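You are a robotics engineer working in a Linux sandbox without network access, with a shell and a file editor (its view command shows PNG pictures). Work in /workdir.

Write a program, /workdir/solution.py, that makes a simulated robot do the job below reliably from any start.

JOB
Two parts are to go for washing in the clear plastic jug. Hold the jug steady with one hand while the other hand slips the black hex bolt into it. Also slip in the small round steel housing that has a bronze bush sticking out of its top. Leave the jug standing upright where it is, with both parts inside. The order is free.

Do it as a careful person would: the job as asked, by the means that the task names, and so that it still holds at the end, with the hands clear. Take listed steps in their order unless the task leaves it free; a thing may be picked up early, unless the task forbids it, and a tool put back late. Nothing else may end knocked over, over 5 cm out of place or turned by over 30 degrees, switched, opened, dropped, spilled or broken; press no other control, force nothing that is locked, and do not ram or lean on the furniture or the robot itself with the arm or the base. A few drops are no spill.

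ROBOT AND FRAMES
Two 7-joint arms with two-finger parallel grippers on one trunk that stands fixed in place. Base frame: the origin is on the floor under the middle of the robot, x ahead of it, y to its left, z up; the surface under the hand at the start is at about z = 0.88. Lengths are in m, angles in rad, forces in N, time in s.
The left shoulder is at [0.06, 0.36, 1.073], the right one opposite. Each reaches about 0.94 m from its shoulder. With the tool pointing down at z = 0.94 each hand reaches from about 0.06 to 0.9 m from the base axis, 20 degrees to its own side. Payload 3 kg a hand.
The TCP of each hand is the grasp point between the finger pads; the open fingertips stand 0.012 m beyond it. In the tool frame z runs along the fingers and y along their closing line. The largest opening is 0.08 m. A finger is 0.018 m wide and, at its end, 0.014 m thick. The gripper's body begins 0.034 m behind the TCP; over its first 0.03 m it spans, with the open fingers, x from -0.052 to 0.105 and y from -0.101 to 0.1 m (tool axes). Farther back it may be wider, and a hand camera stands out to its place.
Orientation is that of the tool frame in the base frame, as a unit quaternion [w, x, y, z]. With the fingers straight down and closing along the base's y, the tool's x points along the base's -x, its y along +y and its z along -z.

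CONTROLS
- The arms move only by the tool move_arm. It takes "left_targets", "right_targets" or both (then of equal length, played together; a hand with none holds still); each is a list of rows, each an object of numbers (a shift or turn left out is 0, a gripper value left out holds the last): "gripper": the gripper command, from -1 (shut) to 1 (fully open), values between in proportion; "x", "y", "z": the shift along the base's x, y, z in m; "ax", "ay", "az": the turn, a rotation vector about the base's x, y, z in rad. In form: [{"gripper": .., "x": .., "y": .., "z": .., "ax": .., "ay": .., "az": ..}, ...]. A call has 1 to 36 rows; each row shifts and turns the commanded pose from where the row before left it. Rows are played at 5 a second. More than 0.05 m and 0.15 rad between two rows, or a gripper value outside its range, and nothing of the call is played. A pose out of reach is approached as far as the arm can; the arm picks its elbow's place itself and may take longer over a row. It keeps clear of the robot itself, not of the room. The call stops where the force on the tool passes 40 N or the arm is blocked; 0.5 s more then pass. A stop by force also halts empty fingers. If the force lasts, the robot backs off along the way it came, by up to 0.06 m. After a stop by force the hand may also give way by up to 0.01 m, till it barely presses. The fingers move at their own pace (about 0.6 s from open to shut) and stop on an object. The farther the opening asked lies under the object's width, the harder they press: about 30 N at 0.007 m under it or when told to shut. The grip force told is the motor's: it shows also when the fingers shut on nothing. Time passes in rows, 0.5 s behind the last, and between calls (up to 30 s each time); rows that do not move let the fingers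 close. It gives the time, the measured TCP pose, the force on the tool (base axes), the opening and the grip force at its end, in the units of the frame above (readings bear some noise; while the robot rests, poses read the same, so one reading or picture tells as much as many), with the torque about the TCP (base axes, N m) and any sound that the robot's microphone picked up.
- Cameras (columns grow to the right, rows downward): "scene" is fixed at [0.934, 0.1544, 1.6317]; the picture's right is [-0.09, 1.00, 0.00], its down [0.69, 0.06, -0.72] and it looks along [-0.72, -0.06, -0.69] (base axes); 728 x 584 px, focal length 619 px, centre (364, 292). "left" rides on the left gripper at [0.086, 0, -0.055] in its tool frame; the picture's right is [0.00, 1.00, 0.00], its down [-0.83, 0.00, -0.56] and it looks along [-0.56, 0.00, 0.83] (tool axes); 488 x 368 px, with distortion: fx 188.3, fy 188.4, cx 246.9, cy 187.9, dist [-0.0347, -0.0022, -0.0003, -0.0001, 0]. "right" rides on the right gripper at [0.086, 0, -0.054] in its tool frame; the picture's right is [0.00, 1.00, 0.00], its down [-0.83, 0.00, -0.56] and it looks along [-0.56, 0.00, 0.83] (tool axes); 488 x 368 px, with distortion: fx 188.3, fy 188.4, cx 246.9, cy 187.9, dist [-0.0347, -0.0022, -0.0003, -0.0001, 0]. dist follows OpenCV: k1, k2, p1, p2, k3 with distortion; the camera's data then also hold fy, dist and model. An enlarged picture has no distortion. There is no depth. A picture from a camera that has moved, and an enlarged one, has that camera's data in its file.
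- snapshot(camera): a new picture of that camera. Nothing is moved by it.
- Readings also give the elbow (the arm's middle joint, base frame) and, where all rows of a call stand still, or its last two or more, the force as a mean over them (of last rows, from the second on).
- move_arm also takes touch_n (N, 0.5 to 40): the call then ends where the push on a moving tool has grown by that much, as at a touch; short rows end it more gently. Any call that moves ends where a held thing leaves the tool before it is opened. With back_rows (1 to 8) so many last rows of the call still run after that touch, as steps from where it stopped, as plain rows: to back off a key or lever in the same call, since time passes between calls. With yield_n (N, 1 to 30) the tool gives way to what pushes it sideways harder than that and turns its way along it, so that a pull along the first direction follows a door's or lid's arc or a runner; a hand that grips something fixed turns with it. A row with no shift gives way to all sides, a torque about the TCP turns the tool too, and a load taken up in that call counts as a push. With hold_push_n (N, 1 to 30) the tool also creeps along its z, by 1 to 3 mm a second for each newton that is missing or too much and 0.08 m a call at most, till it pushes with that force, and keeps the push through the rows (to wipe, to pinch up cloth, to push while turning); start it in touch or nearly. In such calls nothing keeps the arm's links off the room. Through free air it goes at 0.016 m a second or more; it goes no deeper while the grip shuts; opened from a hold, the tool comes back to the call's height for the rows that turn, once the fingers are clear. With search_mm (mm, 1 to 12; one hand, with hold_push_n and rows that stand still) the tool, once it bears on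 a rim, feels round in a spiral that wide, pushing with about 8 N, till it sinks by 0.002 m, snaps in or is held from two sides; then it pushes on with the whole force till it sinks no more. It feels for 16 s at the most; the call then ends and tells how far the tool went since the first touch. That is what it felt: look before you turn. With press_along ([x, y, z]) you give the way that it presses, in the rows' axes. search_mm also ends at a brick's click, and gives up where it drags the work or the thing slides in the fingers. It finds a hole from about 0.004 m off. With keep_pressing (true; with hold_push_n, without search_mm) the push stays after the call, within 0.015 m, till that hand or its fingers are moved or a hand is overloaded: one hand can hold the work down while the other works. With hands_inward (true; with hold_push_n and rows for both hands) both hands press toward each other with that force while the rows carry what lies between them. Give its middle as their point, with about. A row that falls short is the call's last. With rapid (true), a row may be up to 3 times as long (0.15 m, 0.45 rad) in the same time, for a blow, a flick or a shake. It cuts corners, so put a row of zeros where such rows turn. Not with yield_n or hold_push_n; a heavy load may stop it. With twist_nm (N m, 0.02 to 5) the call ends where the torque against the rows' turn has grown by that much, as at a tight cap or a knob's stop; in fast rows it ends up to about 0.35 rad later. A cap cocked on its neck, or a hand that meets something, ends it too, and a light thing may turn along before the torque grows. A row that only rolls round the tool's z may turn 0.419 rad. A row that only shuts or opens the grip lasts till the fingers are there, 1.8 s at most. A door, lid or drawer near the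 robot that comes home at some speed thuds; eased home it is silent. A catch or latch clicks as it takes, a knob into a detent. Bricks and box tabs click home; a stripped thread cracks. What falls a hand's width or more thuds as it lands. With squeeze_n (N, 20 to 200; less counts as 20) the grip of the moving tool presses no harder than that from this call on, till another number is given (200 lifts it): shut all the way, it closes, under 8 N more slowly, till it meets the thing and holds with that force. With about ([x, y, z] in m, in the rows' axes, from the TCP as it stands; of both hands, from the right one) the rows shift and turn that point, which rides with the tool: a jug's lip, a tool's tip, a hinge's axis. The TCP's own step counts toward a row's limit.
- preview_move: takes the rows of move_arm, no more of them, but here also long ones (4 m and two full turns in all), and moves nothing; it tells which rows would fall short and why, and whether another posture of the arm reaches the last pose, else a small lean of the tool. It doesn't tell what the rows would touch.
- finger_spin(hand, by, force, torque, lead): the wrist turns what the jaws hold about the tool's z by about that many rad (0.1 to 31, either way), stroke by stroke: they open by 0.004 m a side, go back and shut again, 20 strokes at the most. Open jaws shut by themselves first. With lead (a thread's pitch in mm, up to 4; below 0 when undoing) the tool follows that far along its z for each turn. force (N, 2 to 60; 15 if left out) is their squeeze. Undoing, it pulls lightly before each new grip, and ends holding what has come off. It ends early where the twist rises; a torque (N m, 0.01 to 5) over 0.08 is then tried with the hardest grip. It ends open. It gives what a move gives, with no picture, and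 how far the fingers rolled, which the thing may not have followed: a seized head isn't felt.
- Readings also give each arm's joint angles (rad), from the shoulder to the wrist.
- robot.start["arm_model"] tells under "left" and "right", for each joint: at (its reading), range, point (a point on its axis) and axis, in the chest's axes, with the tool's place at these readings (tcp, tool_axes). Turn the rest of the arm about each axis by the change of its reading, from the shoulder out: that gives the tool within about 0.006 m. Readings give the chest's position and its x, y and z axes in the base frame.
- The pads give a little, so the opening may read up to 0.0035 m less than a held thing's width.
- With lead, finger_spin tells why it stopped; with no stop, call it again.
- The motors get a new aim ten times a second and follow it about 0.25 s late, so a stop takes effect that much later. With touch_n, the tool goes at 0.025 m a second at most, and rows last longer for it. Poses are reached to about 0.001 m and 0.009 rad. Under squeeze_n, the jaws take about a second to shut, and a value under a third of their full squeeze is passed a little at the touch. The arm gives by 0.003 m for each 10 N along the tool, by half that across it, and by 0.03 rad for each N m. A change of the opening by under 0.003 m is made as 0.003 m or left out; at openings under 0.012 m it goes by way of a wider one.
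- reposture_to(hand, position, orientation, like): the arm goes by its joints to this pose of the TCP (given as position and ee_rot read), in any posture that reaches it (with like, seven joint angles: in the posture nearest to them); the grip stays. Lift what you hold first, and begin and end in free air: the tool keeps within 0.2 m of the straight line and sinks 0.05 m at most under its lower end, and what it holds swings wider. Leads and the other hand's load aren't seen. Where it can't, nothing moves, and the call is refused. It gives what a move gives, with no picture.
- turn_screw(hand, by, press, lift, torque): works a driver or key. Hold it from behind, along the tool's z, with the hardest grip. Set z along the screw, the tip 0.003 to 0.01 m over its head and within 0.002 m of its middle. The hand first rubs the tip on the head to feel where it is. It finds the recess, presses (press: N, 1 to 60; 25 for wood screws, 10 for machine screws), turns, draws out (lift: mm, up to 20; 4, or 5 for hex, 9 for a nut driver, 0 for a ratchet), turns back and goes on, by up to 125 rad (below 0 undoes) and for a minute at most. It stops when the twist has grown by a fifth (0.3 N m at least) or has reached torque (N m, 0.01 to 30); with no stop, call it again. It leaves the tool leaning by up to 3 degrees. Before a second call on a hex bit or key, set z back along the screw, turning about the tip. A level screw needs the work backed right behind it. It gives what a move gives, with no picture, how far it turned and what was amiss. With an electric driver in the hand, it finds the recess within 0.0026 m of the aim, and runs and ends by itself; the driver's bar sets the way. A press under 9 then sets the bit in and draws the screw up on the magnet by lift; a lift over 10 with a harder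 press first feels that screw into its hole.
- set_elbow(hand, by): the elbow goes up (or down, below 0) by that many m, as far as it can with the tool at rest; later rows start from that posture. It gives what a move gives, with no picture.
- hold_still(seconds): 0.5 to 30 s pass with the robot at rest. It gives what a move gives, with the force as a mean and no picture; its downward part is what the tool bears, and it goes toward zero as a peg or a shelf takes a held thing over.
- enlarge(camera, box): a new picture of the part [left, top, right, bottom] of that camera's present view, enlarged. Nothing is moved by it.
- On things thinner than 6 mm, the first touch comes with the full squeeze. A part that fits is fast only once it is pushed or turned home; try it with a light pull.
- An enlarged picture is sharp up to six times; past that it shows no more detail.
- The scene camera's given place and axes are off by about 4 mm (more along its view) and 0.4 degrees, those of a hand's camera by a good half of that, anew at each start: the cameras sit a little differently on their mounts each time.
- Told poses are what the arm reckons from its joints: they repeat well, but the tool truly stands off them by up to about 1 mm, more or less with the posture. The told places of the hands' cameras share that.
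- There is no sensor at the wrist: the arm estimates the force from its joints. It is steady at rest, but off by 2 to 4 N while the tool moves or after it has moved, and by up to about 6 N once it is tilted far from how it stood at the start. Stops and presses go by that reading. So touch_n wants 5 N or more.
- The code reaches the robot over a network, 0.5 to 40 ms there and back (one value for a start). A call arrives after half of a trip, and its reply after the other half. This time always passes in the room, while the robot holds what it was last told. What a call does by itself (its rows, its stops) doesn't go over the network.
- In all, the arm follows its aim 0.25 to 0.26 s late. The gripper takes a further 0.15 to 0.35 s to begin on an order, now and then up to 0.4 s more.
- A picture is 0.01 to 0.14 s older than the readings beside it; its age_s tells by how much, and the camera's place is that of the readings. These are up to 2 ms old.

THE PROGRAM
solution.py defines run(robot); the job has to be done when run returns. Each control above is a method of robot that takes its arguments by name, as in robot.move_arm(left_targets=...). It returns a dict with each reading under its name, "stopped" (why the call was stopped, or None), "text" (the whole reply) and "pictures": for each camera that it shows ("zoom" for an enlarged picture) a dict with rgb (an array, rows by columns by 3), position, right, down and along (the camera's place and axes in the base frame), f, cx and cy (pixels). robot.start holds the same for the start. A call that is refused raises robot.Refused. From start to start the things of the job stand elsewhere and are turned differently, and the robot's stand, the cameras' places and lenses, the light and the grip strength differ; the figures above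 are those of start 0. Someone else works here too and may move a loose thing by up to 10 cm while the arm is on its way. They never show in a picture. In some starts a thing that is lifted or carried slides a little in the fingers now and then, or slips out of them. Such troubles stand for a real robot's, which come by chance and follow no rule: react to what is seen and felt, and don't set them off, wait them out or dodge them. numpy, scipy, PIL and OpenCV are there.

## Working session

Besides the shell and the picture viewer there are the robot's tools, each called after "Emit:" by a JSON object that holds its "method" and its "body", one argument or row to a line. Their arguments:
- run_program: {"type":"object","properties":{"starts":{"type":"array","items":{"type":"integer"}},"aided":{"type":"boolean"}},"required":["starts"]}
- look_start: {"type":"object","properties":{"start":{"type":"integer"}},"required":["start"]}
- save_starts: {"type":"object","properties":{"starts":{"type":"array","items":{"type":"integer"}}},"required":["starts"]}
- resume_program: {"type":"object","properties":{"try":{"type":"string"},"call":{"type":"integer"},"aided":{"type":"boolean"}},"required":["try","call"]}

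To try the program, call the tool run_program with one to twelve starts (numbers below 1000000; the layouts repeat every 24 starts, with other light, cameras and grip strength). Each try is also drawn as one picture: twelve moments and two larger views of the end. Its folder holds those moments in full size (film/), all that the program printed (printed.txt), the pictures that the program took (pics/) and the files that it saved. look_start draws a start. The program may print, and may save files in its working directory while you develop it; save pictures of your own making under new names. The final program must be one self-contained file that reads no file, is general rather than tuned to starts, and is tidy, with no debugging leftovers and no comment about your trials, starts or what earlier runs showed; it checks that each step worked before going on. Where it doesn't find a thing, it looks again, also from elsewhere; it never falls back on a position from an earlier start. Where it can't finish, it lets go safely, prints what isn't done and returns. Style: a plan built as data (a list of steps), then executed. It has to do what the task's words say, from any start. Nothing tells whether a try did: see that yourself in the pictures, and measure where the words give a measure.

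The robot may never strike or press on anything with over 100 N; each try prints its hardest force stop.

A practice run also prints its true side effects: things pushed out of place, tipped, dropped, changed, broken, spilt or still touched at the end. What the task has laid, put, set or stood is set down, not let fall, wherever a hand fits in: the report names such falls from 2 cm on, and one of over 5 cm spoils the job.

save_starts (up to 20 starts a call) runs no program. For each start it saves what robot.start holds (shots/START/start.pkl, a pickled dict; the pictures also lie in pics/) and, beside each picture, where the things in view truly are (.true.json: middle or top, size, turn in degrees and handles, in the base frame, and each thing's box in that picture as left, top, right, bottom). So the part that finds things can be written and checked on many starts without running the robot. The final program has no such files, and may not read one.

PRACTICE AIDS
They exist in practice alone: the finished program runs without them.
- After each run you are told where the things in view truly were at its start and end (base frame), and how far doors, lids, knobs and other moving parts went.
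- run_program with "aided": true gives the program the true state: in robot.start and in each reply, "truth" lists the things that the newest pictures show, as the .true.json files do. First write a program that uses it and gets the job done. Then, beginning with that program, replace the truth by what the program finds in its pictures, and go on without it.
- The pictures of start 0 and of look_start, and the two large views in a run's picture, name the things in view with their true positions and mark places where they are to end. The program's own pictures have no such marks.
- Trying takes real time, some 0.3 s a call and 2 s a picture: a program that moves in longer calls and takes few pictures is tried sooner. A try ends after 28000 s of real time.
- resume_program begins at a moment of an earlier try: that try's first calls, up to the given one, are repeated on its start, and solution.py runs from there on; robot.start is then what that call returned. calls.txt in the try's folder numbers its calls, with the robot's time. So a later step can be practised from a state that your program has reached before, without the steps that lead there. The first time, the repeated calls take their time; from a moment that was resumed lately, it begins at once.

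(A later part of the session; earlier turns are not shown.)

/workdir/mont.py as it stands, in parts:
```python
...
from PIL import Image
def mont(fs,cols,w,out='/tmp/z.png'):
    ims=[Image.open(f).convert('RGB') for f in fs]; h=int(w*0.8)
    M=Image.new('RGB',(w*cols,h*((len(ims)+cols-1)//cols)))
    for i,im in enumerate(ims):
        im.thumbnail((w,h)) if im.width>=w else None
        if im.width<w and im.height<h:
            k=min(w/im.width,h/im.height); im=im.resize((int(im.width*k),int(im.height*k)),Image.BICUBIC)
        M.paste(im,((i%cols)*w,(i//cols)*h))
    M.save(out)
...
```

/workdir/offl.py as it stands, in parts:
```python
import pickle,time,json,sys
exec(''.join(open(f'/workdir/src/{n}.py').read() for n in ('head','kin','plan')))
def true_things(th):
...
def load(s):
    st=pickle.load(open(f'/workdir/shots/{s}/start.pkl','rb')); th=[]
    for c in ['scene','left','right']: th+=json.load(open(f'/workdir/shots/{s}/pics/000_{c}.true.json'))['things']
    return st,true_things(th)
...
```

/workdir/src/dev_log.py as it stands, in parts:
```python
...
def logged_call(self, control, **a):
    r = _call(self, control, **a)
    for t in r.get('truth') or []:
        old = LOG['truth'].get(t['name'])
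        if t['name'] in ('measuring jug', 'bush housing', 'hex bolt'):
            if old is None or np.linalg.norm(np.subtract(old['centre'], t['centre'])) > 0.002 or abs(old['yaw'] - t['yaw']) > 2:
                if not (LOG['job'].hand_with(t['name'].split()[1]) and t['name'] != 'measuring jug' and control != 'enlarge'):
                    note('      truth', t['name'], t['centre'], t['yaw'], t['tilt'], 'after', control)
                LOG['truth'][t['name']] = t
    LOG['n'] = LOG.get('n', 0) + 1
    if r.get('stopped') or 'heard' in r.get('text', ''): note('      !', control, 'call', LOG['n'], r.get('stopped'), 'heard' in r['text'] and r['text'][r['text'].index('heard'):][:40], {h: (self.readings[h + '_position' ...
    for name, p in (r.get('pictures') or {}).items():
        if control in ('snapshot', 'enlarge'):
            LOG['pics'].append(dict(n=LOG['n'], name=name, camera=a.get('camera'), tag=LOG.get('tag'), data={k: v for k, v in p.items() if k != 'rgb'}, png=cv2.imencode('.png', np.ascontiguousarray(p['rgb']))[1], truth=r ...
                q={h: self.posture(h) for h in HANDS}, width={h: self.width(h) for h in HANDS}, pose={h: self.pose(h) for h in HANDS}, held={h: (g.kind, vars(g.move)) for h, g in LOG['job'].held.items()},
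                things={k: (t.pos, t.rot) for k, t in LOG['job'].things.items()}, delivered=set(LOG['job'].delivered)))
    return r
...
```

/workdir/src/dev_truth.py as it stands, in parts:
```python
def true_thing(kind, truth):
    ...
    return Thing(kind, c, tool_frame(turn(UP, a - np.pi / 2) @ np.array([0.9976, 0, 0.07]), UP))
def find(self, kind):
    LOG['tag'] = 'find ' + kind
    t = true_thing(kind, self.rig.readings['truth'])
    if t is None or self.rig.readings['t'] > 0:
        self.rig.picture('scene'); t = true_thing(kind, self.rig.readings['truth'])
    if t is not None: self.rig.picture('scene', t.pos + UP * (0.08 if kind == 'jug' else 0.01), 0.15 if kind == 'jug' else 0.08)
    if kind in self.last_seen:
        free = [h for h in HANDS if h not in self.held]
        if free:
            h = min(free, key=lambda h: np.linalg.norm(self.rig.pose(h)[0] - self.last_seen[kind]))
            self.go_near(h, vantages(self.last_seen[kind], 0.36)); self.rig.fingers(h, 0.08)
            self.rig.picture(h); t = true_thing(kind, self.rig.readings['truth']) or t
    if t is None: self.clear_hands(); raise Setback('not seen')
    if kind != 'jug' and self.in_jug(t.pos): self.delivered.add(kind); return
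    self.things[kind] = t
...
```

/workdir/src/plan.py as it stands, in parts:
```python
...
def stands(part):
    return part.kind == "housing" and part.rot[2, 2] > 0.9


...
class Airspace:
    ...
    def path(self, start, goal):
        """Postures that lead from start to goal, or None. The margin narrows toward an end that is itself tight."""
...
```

```bash
cd /workdir; for s in 1 7 10 12 23 11 6; do echo "== $s"; grep -E "!|truth|anew|take|slip_in|hold |width" runs/013_start$s/log.txt | awk '!seen[$0]++' | sed -E "s/; the commanded pose is now the measured one//; s/  +/ /g; s/after enlarge//; s/measuring //; s/stopped \((left|right) hand\): //" | cut -c1-200 | head -${N:-24}; done | grep -v "^ truth hex"
```

```text
== 1
 truth jug [0.767, -0.138, 0.952] -160.0 0 
 truth bush housing [0.408, 0.183, 0.895] 135.0 0 
 ['stand_by', 'pick', 'stand_by', 'hold', 'slip_in', 'make_room', 'stand_by', 'pick', 'stand_by', 'hold', 'slip_in'] 1.9s cpu
[9s c9] take right housing pos[0.408 0.183 0.902] z[ 0. 0. -1.] w0.049 c0.1
 width 0.0479 25.7
 ! move_arm call 12 stopped in row 7 (right hand): the held thing left the tool False {'left': ([0.6398, 0.4489, 1.2399], 0.08, [-1.9, 1.3, 1.5]), 'right': ([0.4079, 0.1832, 0.9965], 0.0052, [2.5, 0.7
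Planning anew: the housing has slipped from the right hand.
[30s c24] take right housing pos[0.39 0.19 0.902] z[ 0. 0. -1.] w0.049 c0.1
 width 0.0479 25.9
 ! reposture_to call 28 the held thing left the tool heard: thud
 ! hold_still call 29 the force on the tool passed its limit at 43 N (the readings are from after the stop) False {'left': ([0.6367, 0.4571, 1.2375], 0.08, [-0.9, 1.4, -1.8]), 'right': ([0.6102, -0.02
 truth bush housing [0.63, 0.045, 0.908] 144.0 121 
 truth bush housing [0.596, -0.003, 0.908] -141.0 114 after reposture_to
 truth bush housing [0.568, -0.007, 0.908] -72.0 114 after move_arm
 ['stand_by', 'hold', 'pick', 'slip_in', 'pick', 'slip_in'] 2.2s cpu
[46s c35] hold right pos[ 0.691 -0.166 0.992] z[ 0.72 0.48 -0.5 ] w0.022 c0.7
[57s c45] take right jug pos[ 0.691 -0.166 0.992] z[ 0.72 0.48 -0.5 ] w0.022 c0.7
 width 0.0221 17.9
[68s c52] take left housing pos[0.569 0.001 0.909] z[-0.03 -0.41 -0.91] w0.049 c0.2
 width 0.0476 26.0
 ! move_arm call 55 stopped in row 5 (left hand): the held thing left the tool False {'left': ([0.5703, 0.0274, 0.9664], 0.0017, [1.1, -1.2, -4.7]), 'right': ([0.6912, -0.1657, 0.992], 0.0221, [4.4, -
Planning anew: the housing has slipped from the left hand.
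 ['pick', 'slip_in', 'pick', 'slip_in'] 2.2s cpu
== 7
 truth jug [0.73, -0.115, 0.952] 180.0 0 
 truth bush housing [0.418, 0.128, 0.895] -45.0 0 
 ['stand_by', 'pick', 'stand_by', 'hold', 'slip_in', 'make_room', 'stand_by', 'pick', 'stand_by', 'hold', 'slip_in'] 2.8s cpu
[10s c9] take right housing pos[0.418 0.128 0.902] z[ 0. 0. -1.] w0.049 c0.1
 width 0.0479 31.9
 ! reposture_to call 13 the held thing left the tool heard: thud
Planning anew: the housing has slipped from the right hand.
Planning anew: no way was found to hold the jug and reach a part.
== 10
 truth jug [0.749, -0.186, 0.952] -160.0 0 
 truth bush housing [0.506, 0.026, 0.895] -111.0 0 
 ['stand_by', 'hold', 'pick', 'slip_in', 'make_room', 'stand_by', 'pick', 'stand_by', 'hold', 'slip_in'] 2.2s cpu
[4s c4] hold left pos[ 0.673 -0.214 0.992] z[ 0.81 0.3 -0.5 ] w0.022 c0.4
[14s c14] take left jug pos[ 0.673 -0.214 0.992] z[ 0.81 0.3 -0.5 ] w0.022 c0.4
 width 0.0218 20.8
 truth bush housing [0.48, 0.005, 0.896] -111.0 0 after move_arm
[25s c22] take right housing pos[0.506 0.026 0.904] z[-0.22 -0.13 -0.97] w0.049 c1.5
 truth bush housing [0.465, -0.008, 0.895] -113.0 0 after move_arm
Planning anew: the right hand missed the housing.
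 ['make_room', 'stand_by', 'pick', 'stand_by', 'hold', 'slip_in', 'make_room', 'stand_by', 'pick', 'stand_by', 'hold', 'slip_in'] 1.7s cpu
[60s c44] take right housing pos[ 0.465 -0.008 0.902] z[ 0. 0. -1.] w0.049 c0.1
 width 0.0478 39.4
[70s c49] hold left pos[ 0.673 -0.214 0.992] z[ 0.81 0.3 -0.5 ] w0.022 c0.4
Planning anew: reposture_to was refused: it found no way there; nothing moved.
 ['stand_by', 'hold', 'slip_in', 'make_room', 'stand_by', 'pick', 'stand_by', 'hold', 'slip_in'] 0.9s cpu
[75s c53] hold left pos[ 0.673 -0.214 0.992] z[ 0.81 0.3 -0.5 ] w0.022 c0.4
 ['stand_by', 'hold', 'slip_in', 'make_room', 'stand_by', 'pick', 'stand_by', 'hold', 'slip_in'] 1.0s cpu
[80s c57] hold left pos[ 0.673 -0.214 0.992] z[ 0.81 0.3 -0.5 ] w0.022 c0.4
[83s c61] hold left pos[ 0.673 -0.214 0.992] z[ 0.81 0.3 -0.5 ] w0.022 c0.4
[87s c65] hold left pos[ 0.673 -0.214 0.992] z[ 0.81 0.3 -0.5 ] w0.022 c0.4
[90s c69] hold left pos[ 0.673 -0.214 0.992] z[ 0.81 0.3 -0.5 ] w0.022 c0.4
 ['stand_by', 'hold', 'slip_in', 'make_room', 'stand_by', 'pick', 'stand_by', 'hold', 'slip_in'] 1.6s cpu
== 12
 truth jug [0.743, -0.164, 0.952] -179.0 0 
 truth bush housing [0.587, -0.161, 0.895] -130.0 0 
 ['stand_by', 'pick', 'stand_by', 'hold', 'slip_in', 'make_room', 'stand_by', 'pick', 'stand_by', 'hold', 'slip_in'] 2.7s cpu
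[12s c10] take right housing pos[ 0.587 -0.161 0.902] z[ 0. 0. -1.] w0.049 c0.2
 width 0.0478 38.4
Planning anew: the housing has slipped from the right hand.
 ! hold_still call 14 None heard: thud {'left': ([0.6397, 0.2497, 1.2407], 0.08, [-0.9, -0.8, 1.1]), 'right': ([0.5866, -0.1611, 1.0017], 0.0, [-0.1, 0.8, -0.3])}
 ! reposture_to call 17 the held thing left the tool False {'left': ([0.6397, 0.2497, 1.2407], 0.08, [-1.1, -0.9, 1.1]), 'right': ([0.5866, -0.1611, 1.0017], 0.0, [-0.1, 0.7, -0.3])}
Planning anew: the right arm was stopped on its way.
Planning anew: no way was found to hold the jug and reach a part.
== 23
 truth jug [0.79, -0.221, 0.952] -5.0 0 
 truth bush housing [0.402, 0.096, 0.895] -37.0 0 
 ['stand_by', 'pick', 'stand_by', 'hold', 'slip_in', 'make_room', 'stand_by', 'pick', 'stand_by', 'hold', 'slip_in'] 5.0s cpu
[12s c9] take right housing pos[0.402 0.096 0.902] z[ 0. 0. -1.] w0.049 c0.1
 width 0.0476 23.8
 ! reposture_to call 14 the held thing left the tool heard: thud
Planning anew: the housing has slipped from the right hand.
 ['stand_by', 'pick', 'stand_by', 'hold', 'slip_in', 'make_room', 'stand_by', 'pick', 'stand_by', 'hold', 'slip_in'] 1.3s cpu
[36s c26] take right housing pos[ 0.622 -0.253 0.904] z[ 0.25 0.07 -0.97] w0.049 c0.2
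[46s c31] hold left pos[ 0.712 -0.228 1.031] z[ 0.45 -0.8 -0.4 ] w0.003 c2.9
[57s c40] take left jug pos[ 0.712 -0.228 1.031] z[ 0.45 -0.8 -0.4 ] w0.003 c2.9
 width 0.0031 19.9
[62s c42] slip_in right
 ! move_arm call 50 None heard: thud {'left': ([0.7113, -0.2278, 1.0301], 0.0031, [1.2, -0.4, -0.3]), 'right': ([0.7785, -0.2278, 1.0266], 0.0589, [2.5, 0.2, -1.8])}
[95s c64] take right bolt pos[0.613 0.002 0.894] z[-0. 0. -1.] w0.012 c0.1
 width 0.0113 24.7
[106s c69] hold left pos[ 0.712 -0.228 1.031] z[ 0.45 -0.8 -0.4 ] w0.003 c2.9
[117s c78] take left jug pos[ 0.711 -0.228 1.031] z[ 0.45 -0.8 -0.4 ] w0.003 c2.9
 width 0.0027 24.2
[122s c80] slip_in right
 ! move_arm call 88 None heard: thud {'left': ([0.7105, -0.2274, 1.0316], 0.0027, [-1.0, -1.2, 1.1]), 'right': ([0.7782, -0.2347, 1.0372], 0.0222, [-0.5, -0.7, -0.9])}
== 11
 truth jug [0.701, -0.113, 0.952] 150.0 0 
 truth bush housing [0.385, 0.173, 0.895] -109.0 0 
 ['stand_by', 'hold', 'pick', 'slip_in', 'make_room', 'stand_by', 'pick', 'stand_by', 'hold', 'slip_in'] 3.6s cpu
[5s c4] hold left pos[ 0.631 -0.073 0.992] z[ 0.47 -0.73 -0.5 ] w0.022 c0.8
[15s c14] take left jug pos[ 0.631 -0.073 0.992] z[ 0.47 -0.73 -0.5 ] w0.022 c0.8
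 truth jug [0.702, -0.111, 0.953] 152.0 1 after move_arm
 width 0.0209 18.6
 truth jug [0.703, -0.109, 0.953] 154.0 0 after reposture_to
 truth bush housing [0.383, 0.189, 0.895] -109.0 0 after move_arm
[32s c24] take right housing pos[0.385 0.173 0.905] z[ 0.48 0.13 -0.87] w0.049 c1.3
 truth bush housing [0.382, 0.237, 0.895] -108.0 0 after move_arm
 ! move_arm call 25 stopped in row 5 (right hand): the force on the tool changed by as much as was asked; the commanded pose now lies on the row's line, as far along as the tool got False {'left': ([0
Planning anew: the right hand met something on its way to the housing.
 ['make_room', 'stand_by', 'pick', 'stand_by', 'hold', 'slip_in', 'make_room', 'stand_by', 'pick', 'stand_by', 'hold', 'slip_in'] 2.5s cpu
[62s c46] take right housing pos[0.382 0.237 0.902] z[ 0. 0. -1.] w0.049 c0.1
 width 0.0479 31.7
[74s c52] hold left pos[ 0.631 -0.073 0.992] z[ 0.47 -0.73 -0.5 ] w0.022 c0.8
[89s c63] take left jug pos[ 0.632 -0.073 0.992] z[ 0.52 -0.69 -0.5 ] w0.022 c0.8
 width 0.0211 19.3
[94s c65] slip_in right
 ! move_arm call 71 None heard: thud {'left': ([0.6323, -0.073, 0.9917], 0.0211, [-0.1, -1.3, -1.0]), 'right': ([0.7167, -0.1148, 1.0191], 0.0588, [0.4, -0.4, 0.1])}
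 truth jug [0.704, -0.107, 0.952] 154.0 0 after reposture_to
[127s c85] take right bolt pos[0.563 0.052 0.894] z[-0. 0. -1.] w0.012 c0.1
== 6
 truth jug [0.717, -0.114, 0.952] -14.0 0 
 truth bush housing [0.487, 0.159, 0.895] 83.0 0 
 ['stand_by', 'hold', 'pick', 'slip_in', 'pick', 'slip_in'] 1.8s cpu
[3s c4] hold right pos[ 0.784 -0.131 1.013] z[-0.15 0.46 -0.88] w0.022 c1.1
[13s c12] take right jug pos[ 0.784 -0.131 1.013] z[-0.15 0.46 -0.88] w0.022 c1.1
 truth jug [0.716, -0.122, 0.953] -7.0 0 after move_arm
 width 0.022 16.6
[27s c20] take left housing pos[0.487 0.159 0.904] z[-0.13 -0.22 -0.97] w0.049 c0.3
 width 0.0477 42.8
[34s c23] slip_in left
[55s c37] take left bolt pos[0.663 0.002 0.897] z[ 0.48 -0.13 -0.87] w0.012 c2.5
 width 0.011 43.3
[62s c40] slip_in left
```

```bash
cd /workdir; sed -n 47,58p runs/013_start10/calls.txt | cut -c1-330; sed -n 10,18p runs/013_start23/calls.txt | cut -c1-200; ls runs/013_start23/film
```

```text
47 65.8 s move_arm
48 67.8 s reposture_to
49 70.2 s reposture_to
50 72.1 s reposture_to
51 73.6 s move_arm
52 73.6 s enlarge
53 75.3 s reposture_to
54 76.1 s reposture_to
55 77.2 s move_arm
56 77.2 s enlarge
57 79.8 s reposture_to
58 80.5 s reposture_to
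10 14.6 s move_arm
11 16.3 s move_arm
12 18.2 s move_arm
13 19.9 s reposture_to
14 21.2 s reposture_to
15 23.7 s hold_still
16 23.7 s snapshot
17 23.7 s enlarge
18 25.7 s reposture_to
00_0s.png
01_12s.png
02_24s.png
03_36s.png
04_49s.png
05_66s.png
06_78s.png
07_94s.png
08_106s.png
09_120s.png
10_141s.png
11_145s.png
```

View /workdir/runs/013_start23/film.png

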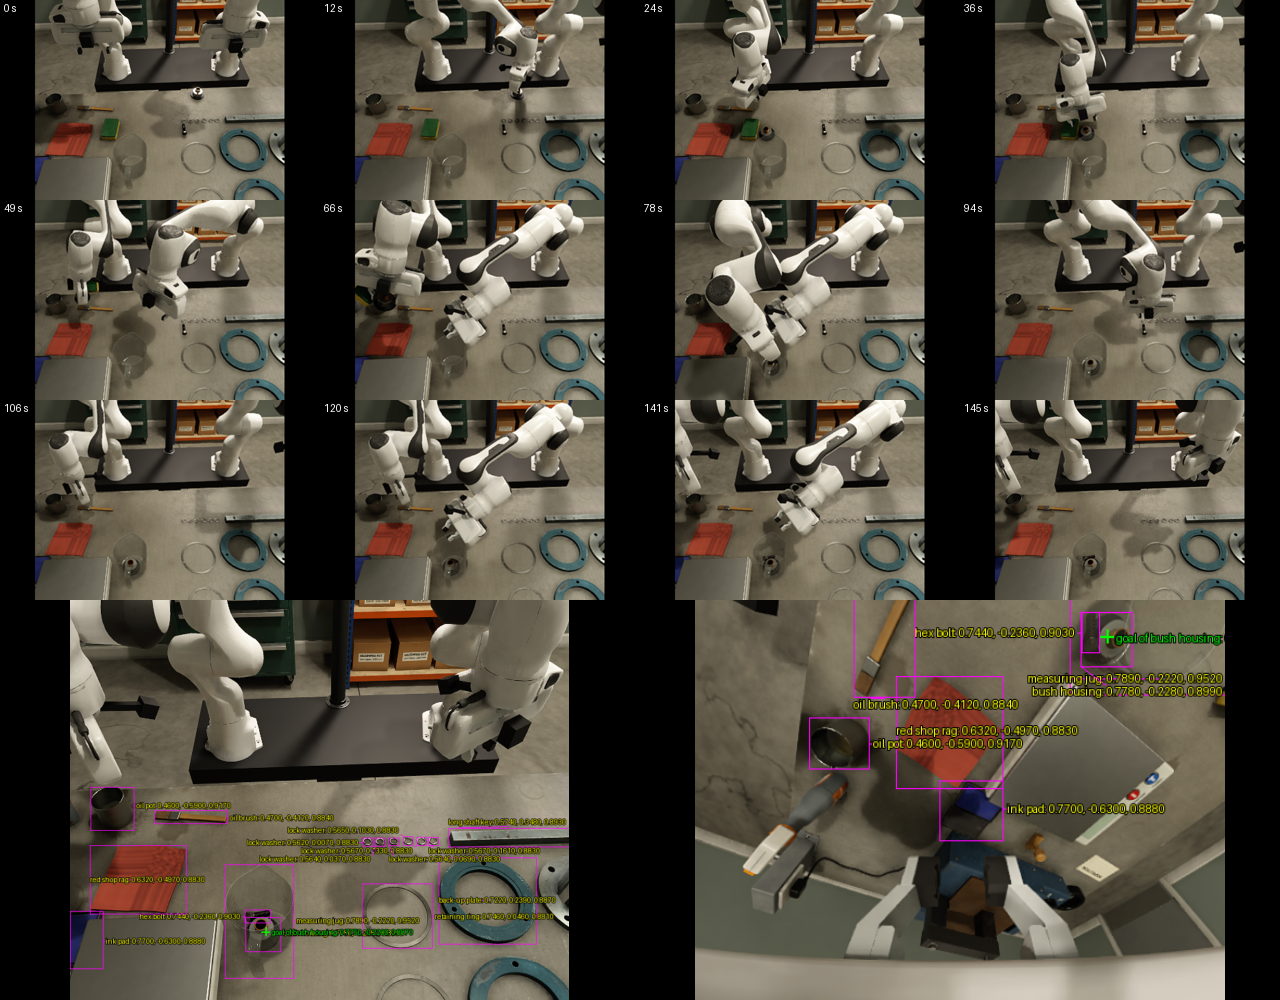

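```bash
cd /workdir; cat /tmp/t1.py | head -60; cat > lib.py <<'E'
import pickle,glob,json,sys,time,os
exec(''.join(open(f'/workdir/src/{n}.py').read() for n in ('head','kin','plan','see')))
exec(open('/workdir/src/dev_truth.py').read().split('def find(')[0])
def logs(pat='runs/0*'):
    for d in sorted(glob.glob('/workdir/'+pat)):
        if not os.path.exists(d+'/log.txt'): continue
        pics,start=pickle.load(open(d+'/log.pkl','rb'))
        yield d.split('/')[-1],pics,start
def pic(e):
    return dict(e['data'],rgb=cv2.imdecode(e['png'],1))
def sheet(ims,cols,w,out='/tmp/z.png',labels=None):
    h=int(w*0.755); M=np.zeros((h*((len(ims)+cols-1)//cols),w*cols,3),np.uint8)
    for i,im in enumerate(ims):
        if im.ndim==2: im=np.dstack([im]*3)
        k=min(w/im.shape[1],h/im.shape[0]); r=cv2.resize(np.clip(im,0,255).astype(np.uint8),None,fx=k,fy=k,interpolation=cv2.INTER_AREA)[:h,:w].copy()
        if labels: cv2.putText(r,str(labels[i]),(2,11),0,0.38,(255,255,0),1)
        M[(i//cols)*h:(i//cols)*h+r.shape[0],(i%cols)*w:(i%cols)*w+r.shape[1]]=r
    cv2.imwrite(out,M[...,::-1])
E
cat > /tmp/v.py <<'E'
exec(open('/workdir/lib.py').read())
ims=[];L=[]
rng=np.random.default_rng(0)
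for n,pics,st in logs():
    es=[e for e in pics if e['tag']=='close jug'][:4]
    if es and len(ims)<20: 
        for e in es: ims.append(pic(e)['rgb']); L.append(f"{n[4:]} {e['n']}")
sheet(ims[:20],4,340,labels=L)
E
python3 /tmp/v.py
```

```text
import sys,pickle,json,cv2,numpy as np,time
sys.path.insert(0,'/workdir/src')
from kin import *
def project(p,X):
    d=X-p['position']; z=d@p['along']; z=np.where(z>0.02,z,np.nan); x=d@p['right']/z; y=d@p['down']/z
    if 'dist' in p:
        r2=np.minimum(x*x+y*y,4); k=1+p['dist'][0]*r2+p['dist'][1]*r2*r2; x=x*k;y=y*k
    return p['cx']+p['f']*x, p['cy']+p.get('fy',p['f'])*y
def field(g,s1=0.7,s2=1.0,k=2):
    g=cv2.GaussianBlur(g,(0,0),s1); gx=cv2.Scharr(g,-1,1,0);gy=cv2.Scharr(g,-1,0,1)
    a,b,c=[cv2.GaussianBlur(v,(0,0),s2) for v in (gx*gx,gy*gy,gx*gy)]
    tr=a+b; e=k*np.median(tr[tr>1e-8])
    return (a-b)/(tr+e),2*c/(tr+e)
S=0.002
xs=np.arange(0.15,1.1,S); ys=np.arange(-0.55,0.6,S)
def ring(p,z,R):
    X=np.stack(list(np.meshgrid(xs,ys))+[np.full((len(ys),len(xs)),z)],-1)
    u,v=project(p,X); u=np.nan_to_num(u,nan=-9).astype('f');v=np.nan_to_num(v,nan=-9).astype('f')
    g=np.log(cv2.cvtColor(p['rgb'],cv2.COLOR_RGB2GRAY).astype('f')+12)
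    c,s=field(g)
    c=cv2.remap(c,u,v,cv2.INTER_LINEAR); s=cv2.remap(s,u,v,cv2.INTER_LINEAR)
    ang=0.5*np.arctan2(s,c); m=np.hypot(c,s); nx,ny=np.cos(ang),np.sin(ang)
    uy,ux=np.gradient(u); vy,vx=np.gradient(v)
    a2=2*np.arctan2(nx*uy+ny*vy,nx*ux+ny*vx)
    n=int(R/S)+3; gx,gy=np.meshgrid(np.arange(-n,n+1),np.arange(-n,n+1)); w=np.maximum(0,1-np.abs(np.hypot(gx,gy)-R/S)); w/=w.sum(); t=2*np.arctan2(gy,gx)
    return cv2.filter2D(m*np.cos(a2),-1,(w*np.cos(t)).astype('f'))+cv2.filter2D(m*np.sin(a2),-1,(w*np.sin(t)).astype('f'))
for s in range(40):
    st=pickle.load(open(f'/workdir/shots/{s}/start.pkl','rb'))
    t=[t for t in json.load(open(f'/workdir/shots/{s}/pics/000_scene.true.json'))['things'] if t['name']=='measuring jug'][0]
    c=np.array(t['centre'])-0.015*heading(np.radians(t['yaw']))
    near=np.hypot(*(np.array(np.meshgrid(xs-c[0],ys-c[1]))))
    tot=0;o=[];t0=time.time()
    for cam,p in st['pictures'].items():
        m=ring(p,1.025,0.0594)+0.5*cv2.dilate(ring(p,0.884,0.049),np.ones((3,3)))
        o.append(f"{cam} {m[near<0.015].max():.2f}/{m[near>0.03].max():.2f}")
        tot=tot+cv2.dilate(m,np.ones((7,7) if cam=='scene' else (3,3)))
    print(s,*o,f"| {tot[near<0.015].max():.2f}/{tot[near>0.03].max():.2f}",'BAD' if tot[near<0.015].max()<tot[near>0.03].max() else '',round(time.time()-t0,1))
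```

View /tmp/z.png

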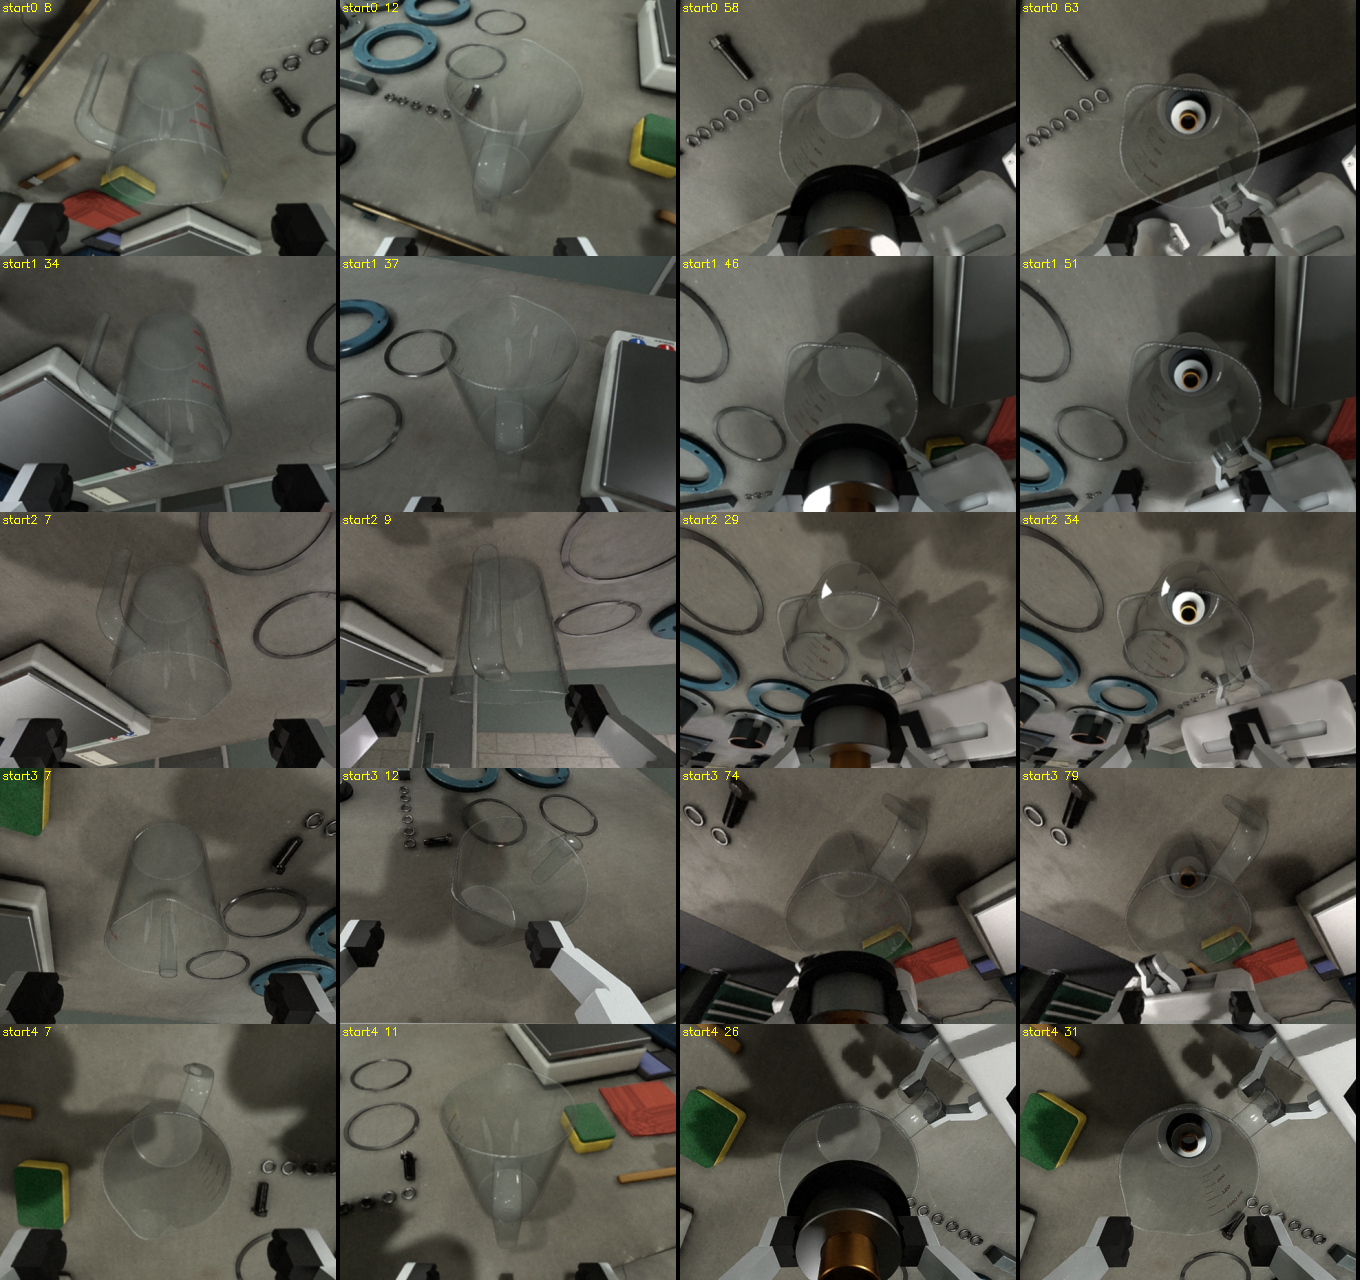

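```bash
cd /workdir; cat > /tmp/v.py <<'E'
exec(open('/workdir/lib.py').read())
A={k:[] for k in 'abcd'}
for n,pics,st in logs():
    seen=0
    for e in pics:
        t=true_thing('housing',e['truth'])
        odd=t is not None and not stands(t)
        lab=f"{n[1:3]}s{n[9:]} {e['n']} {e['camera']}"
        if e['tag']=='close housing': A['a'].append((odd,pic(e)['rgb'],lab))
        if e['tag']=='close bolt': A['b'].append((0,pic(e)['rgb'],lab))
        if e['tag']=='find housing' and odd and seen<3: seen+=1; A['c'].append((0,pic(e)['rgb'],lab))
sel=sorted(A['a'],key=lambda x:-x[0])[:4]+A['a'][::4][:6]+A['b'][::2][:5]+[a for a in A['c'] if a[1].shape[0]!=584 or 1][:10]
sheet([s[1] for s in sel],5,290,labels=[s[2] for s in sel])
E
python3 /tmp/v.py
```

```text
(no output)
```

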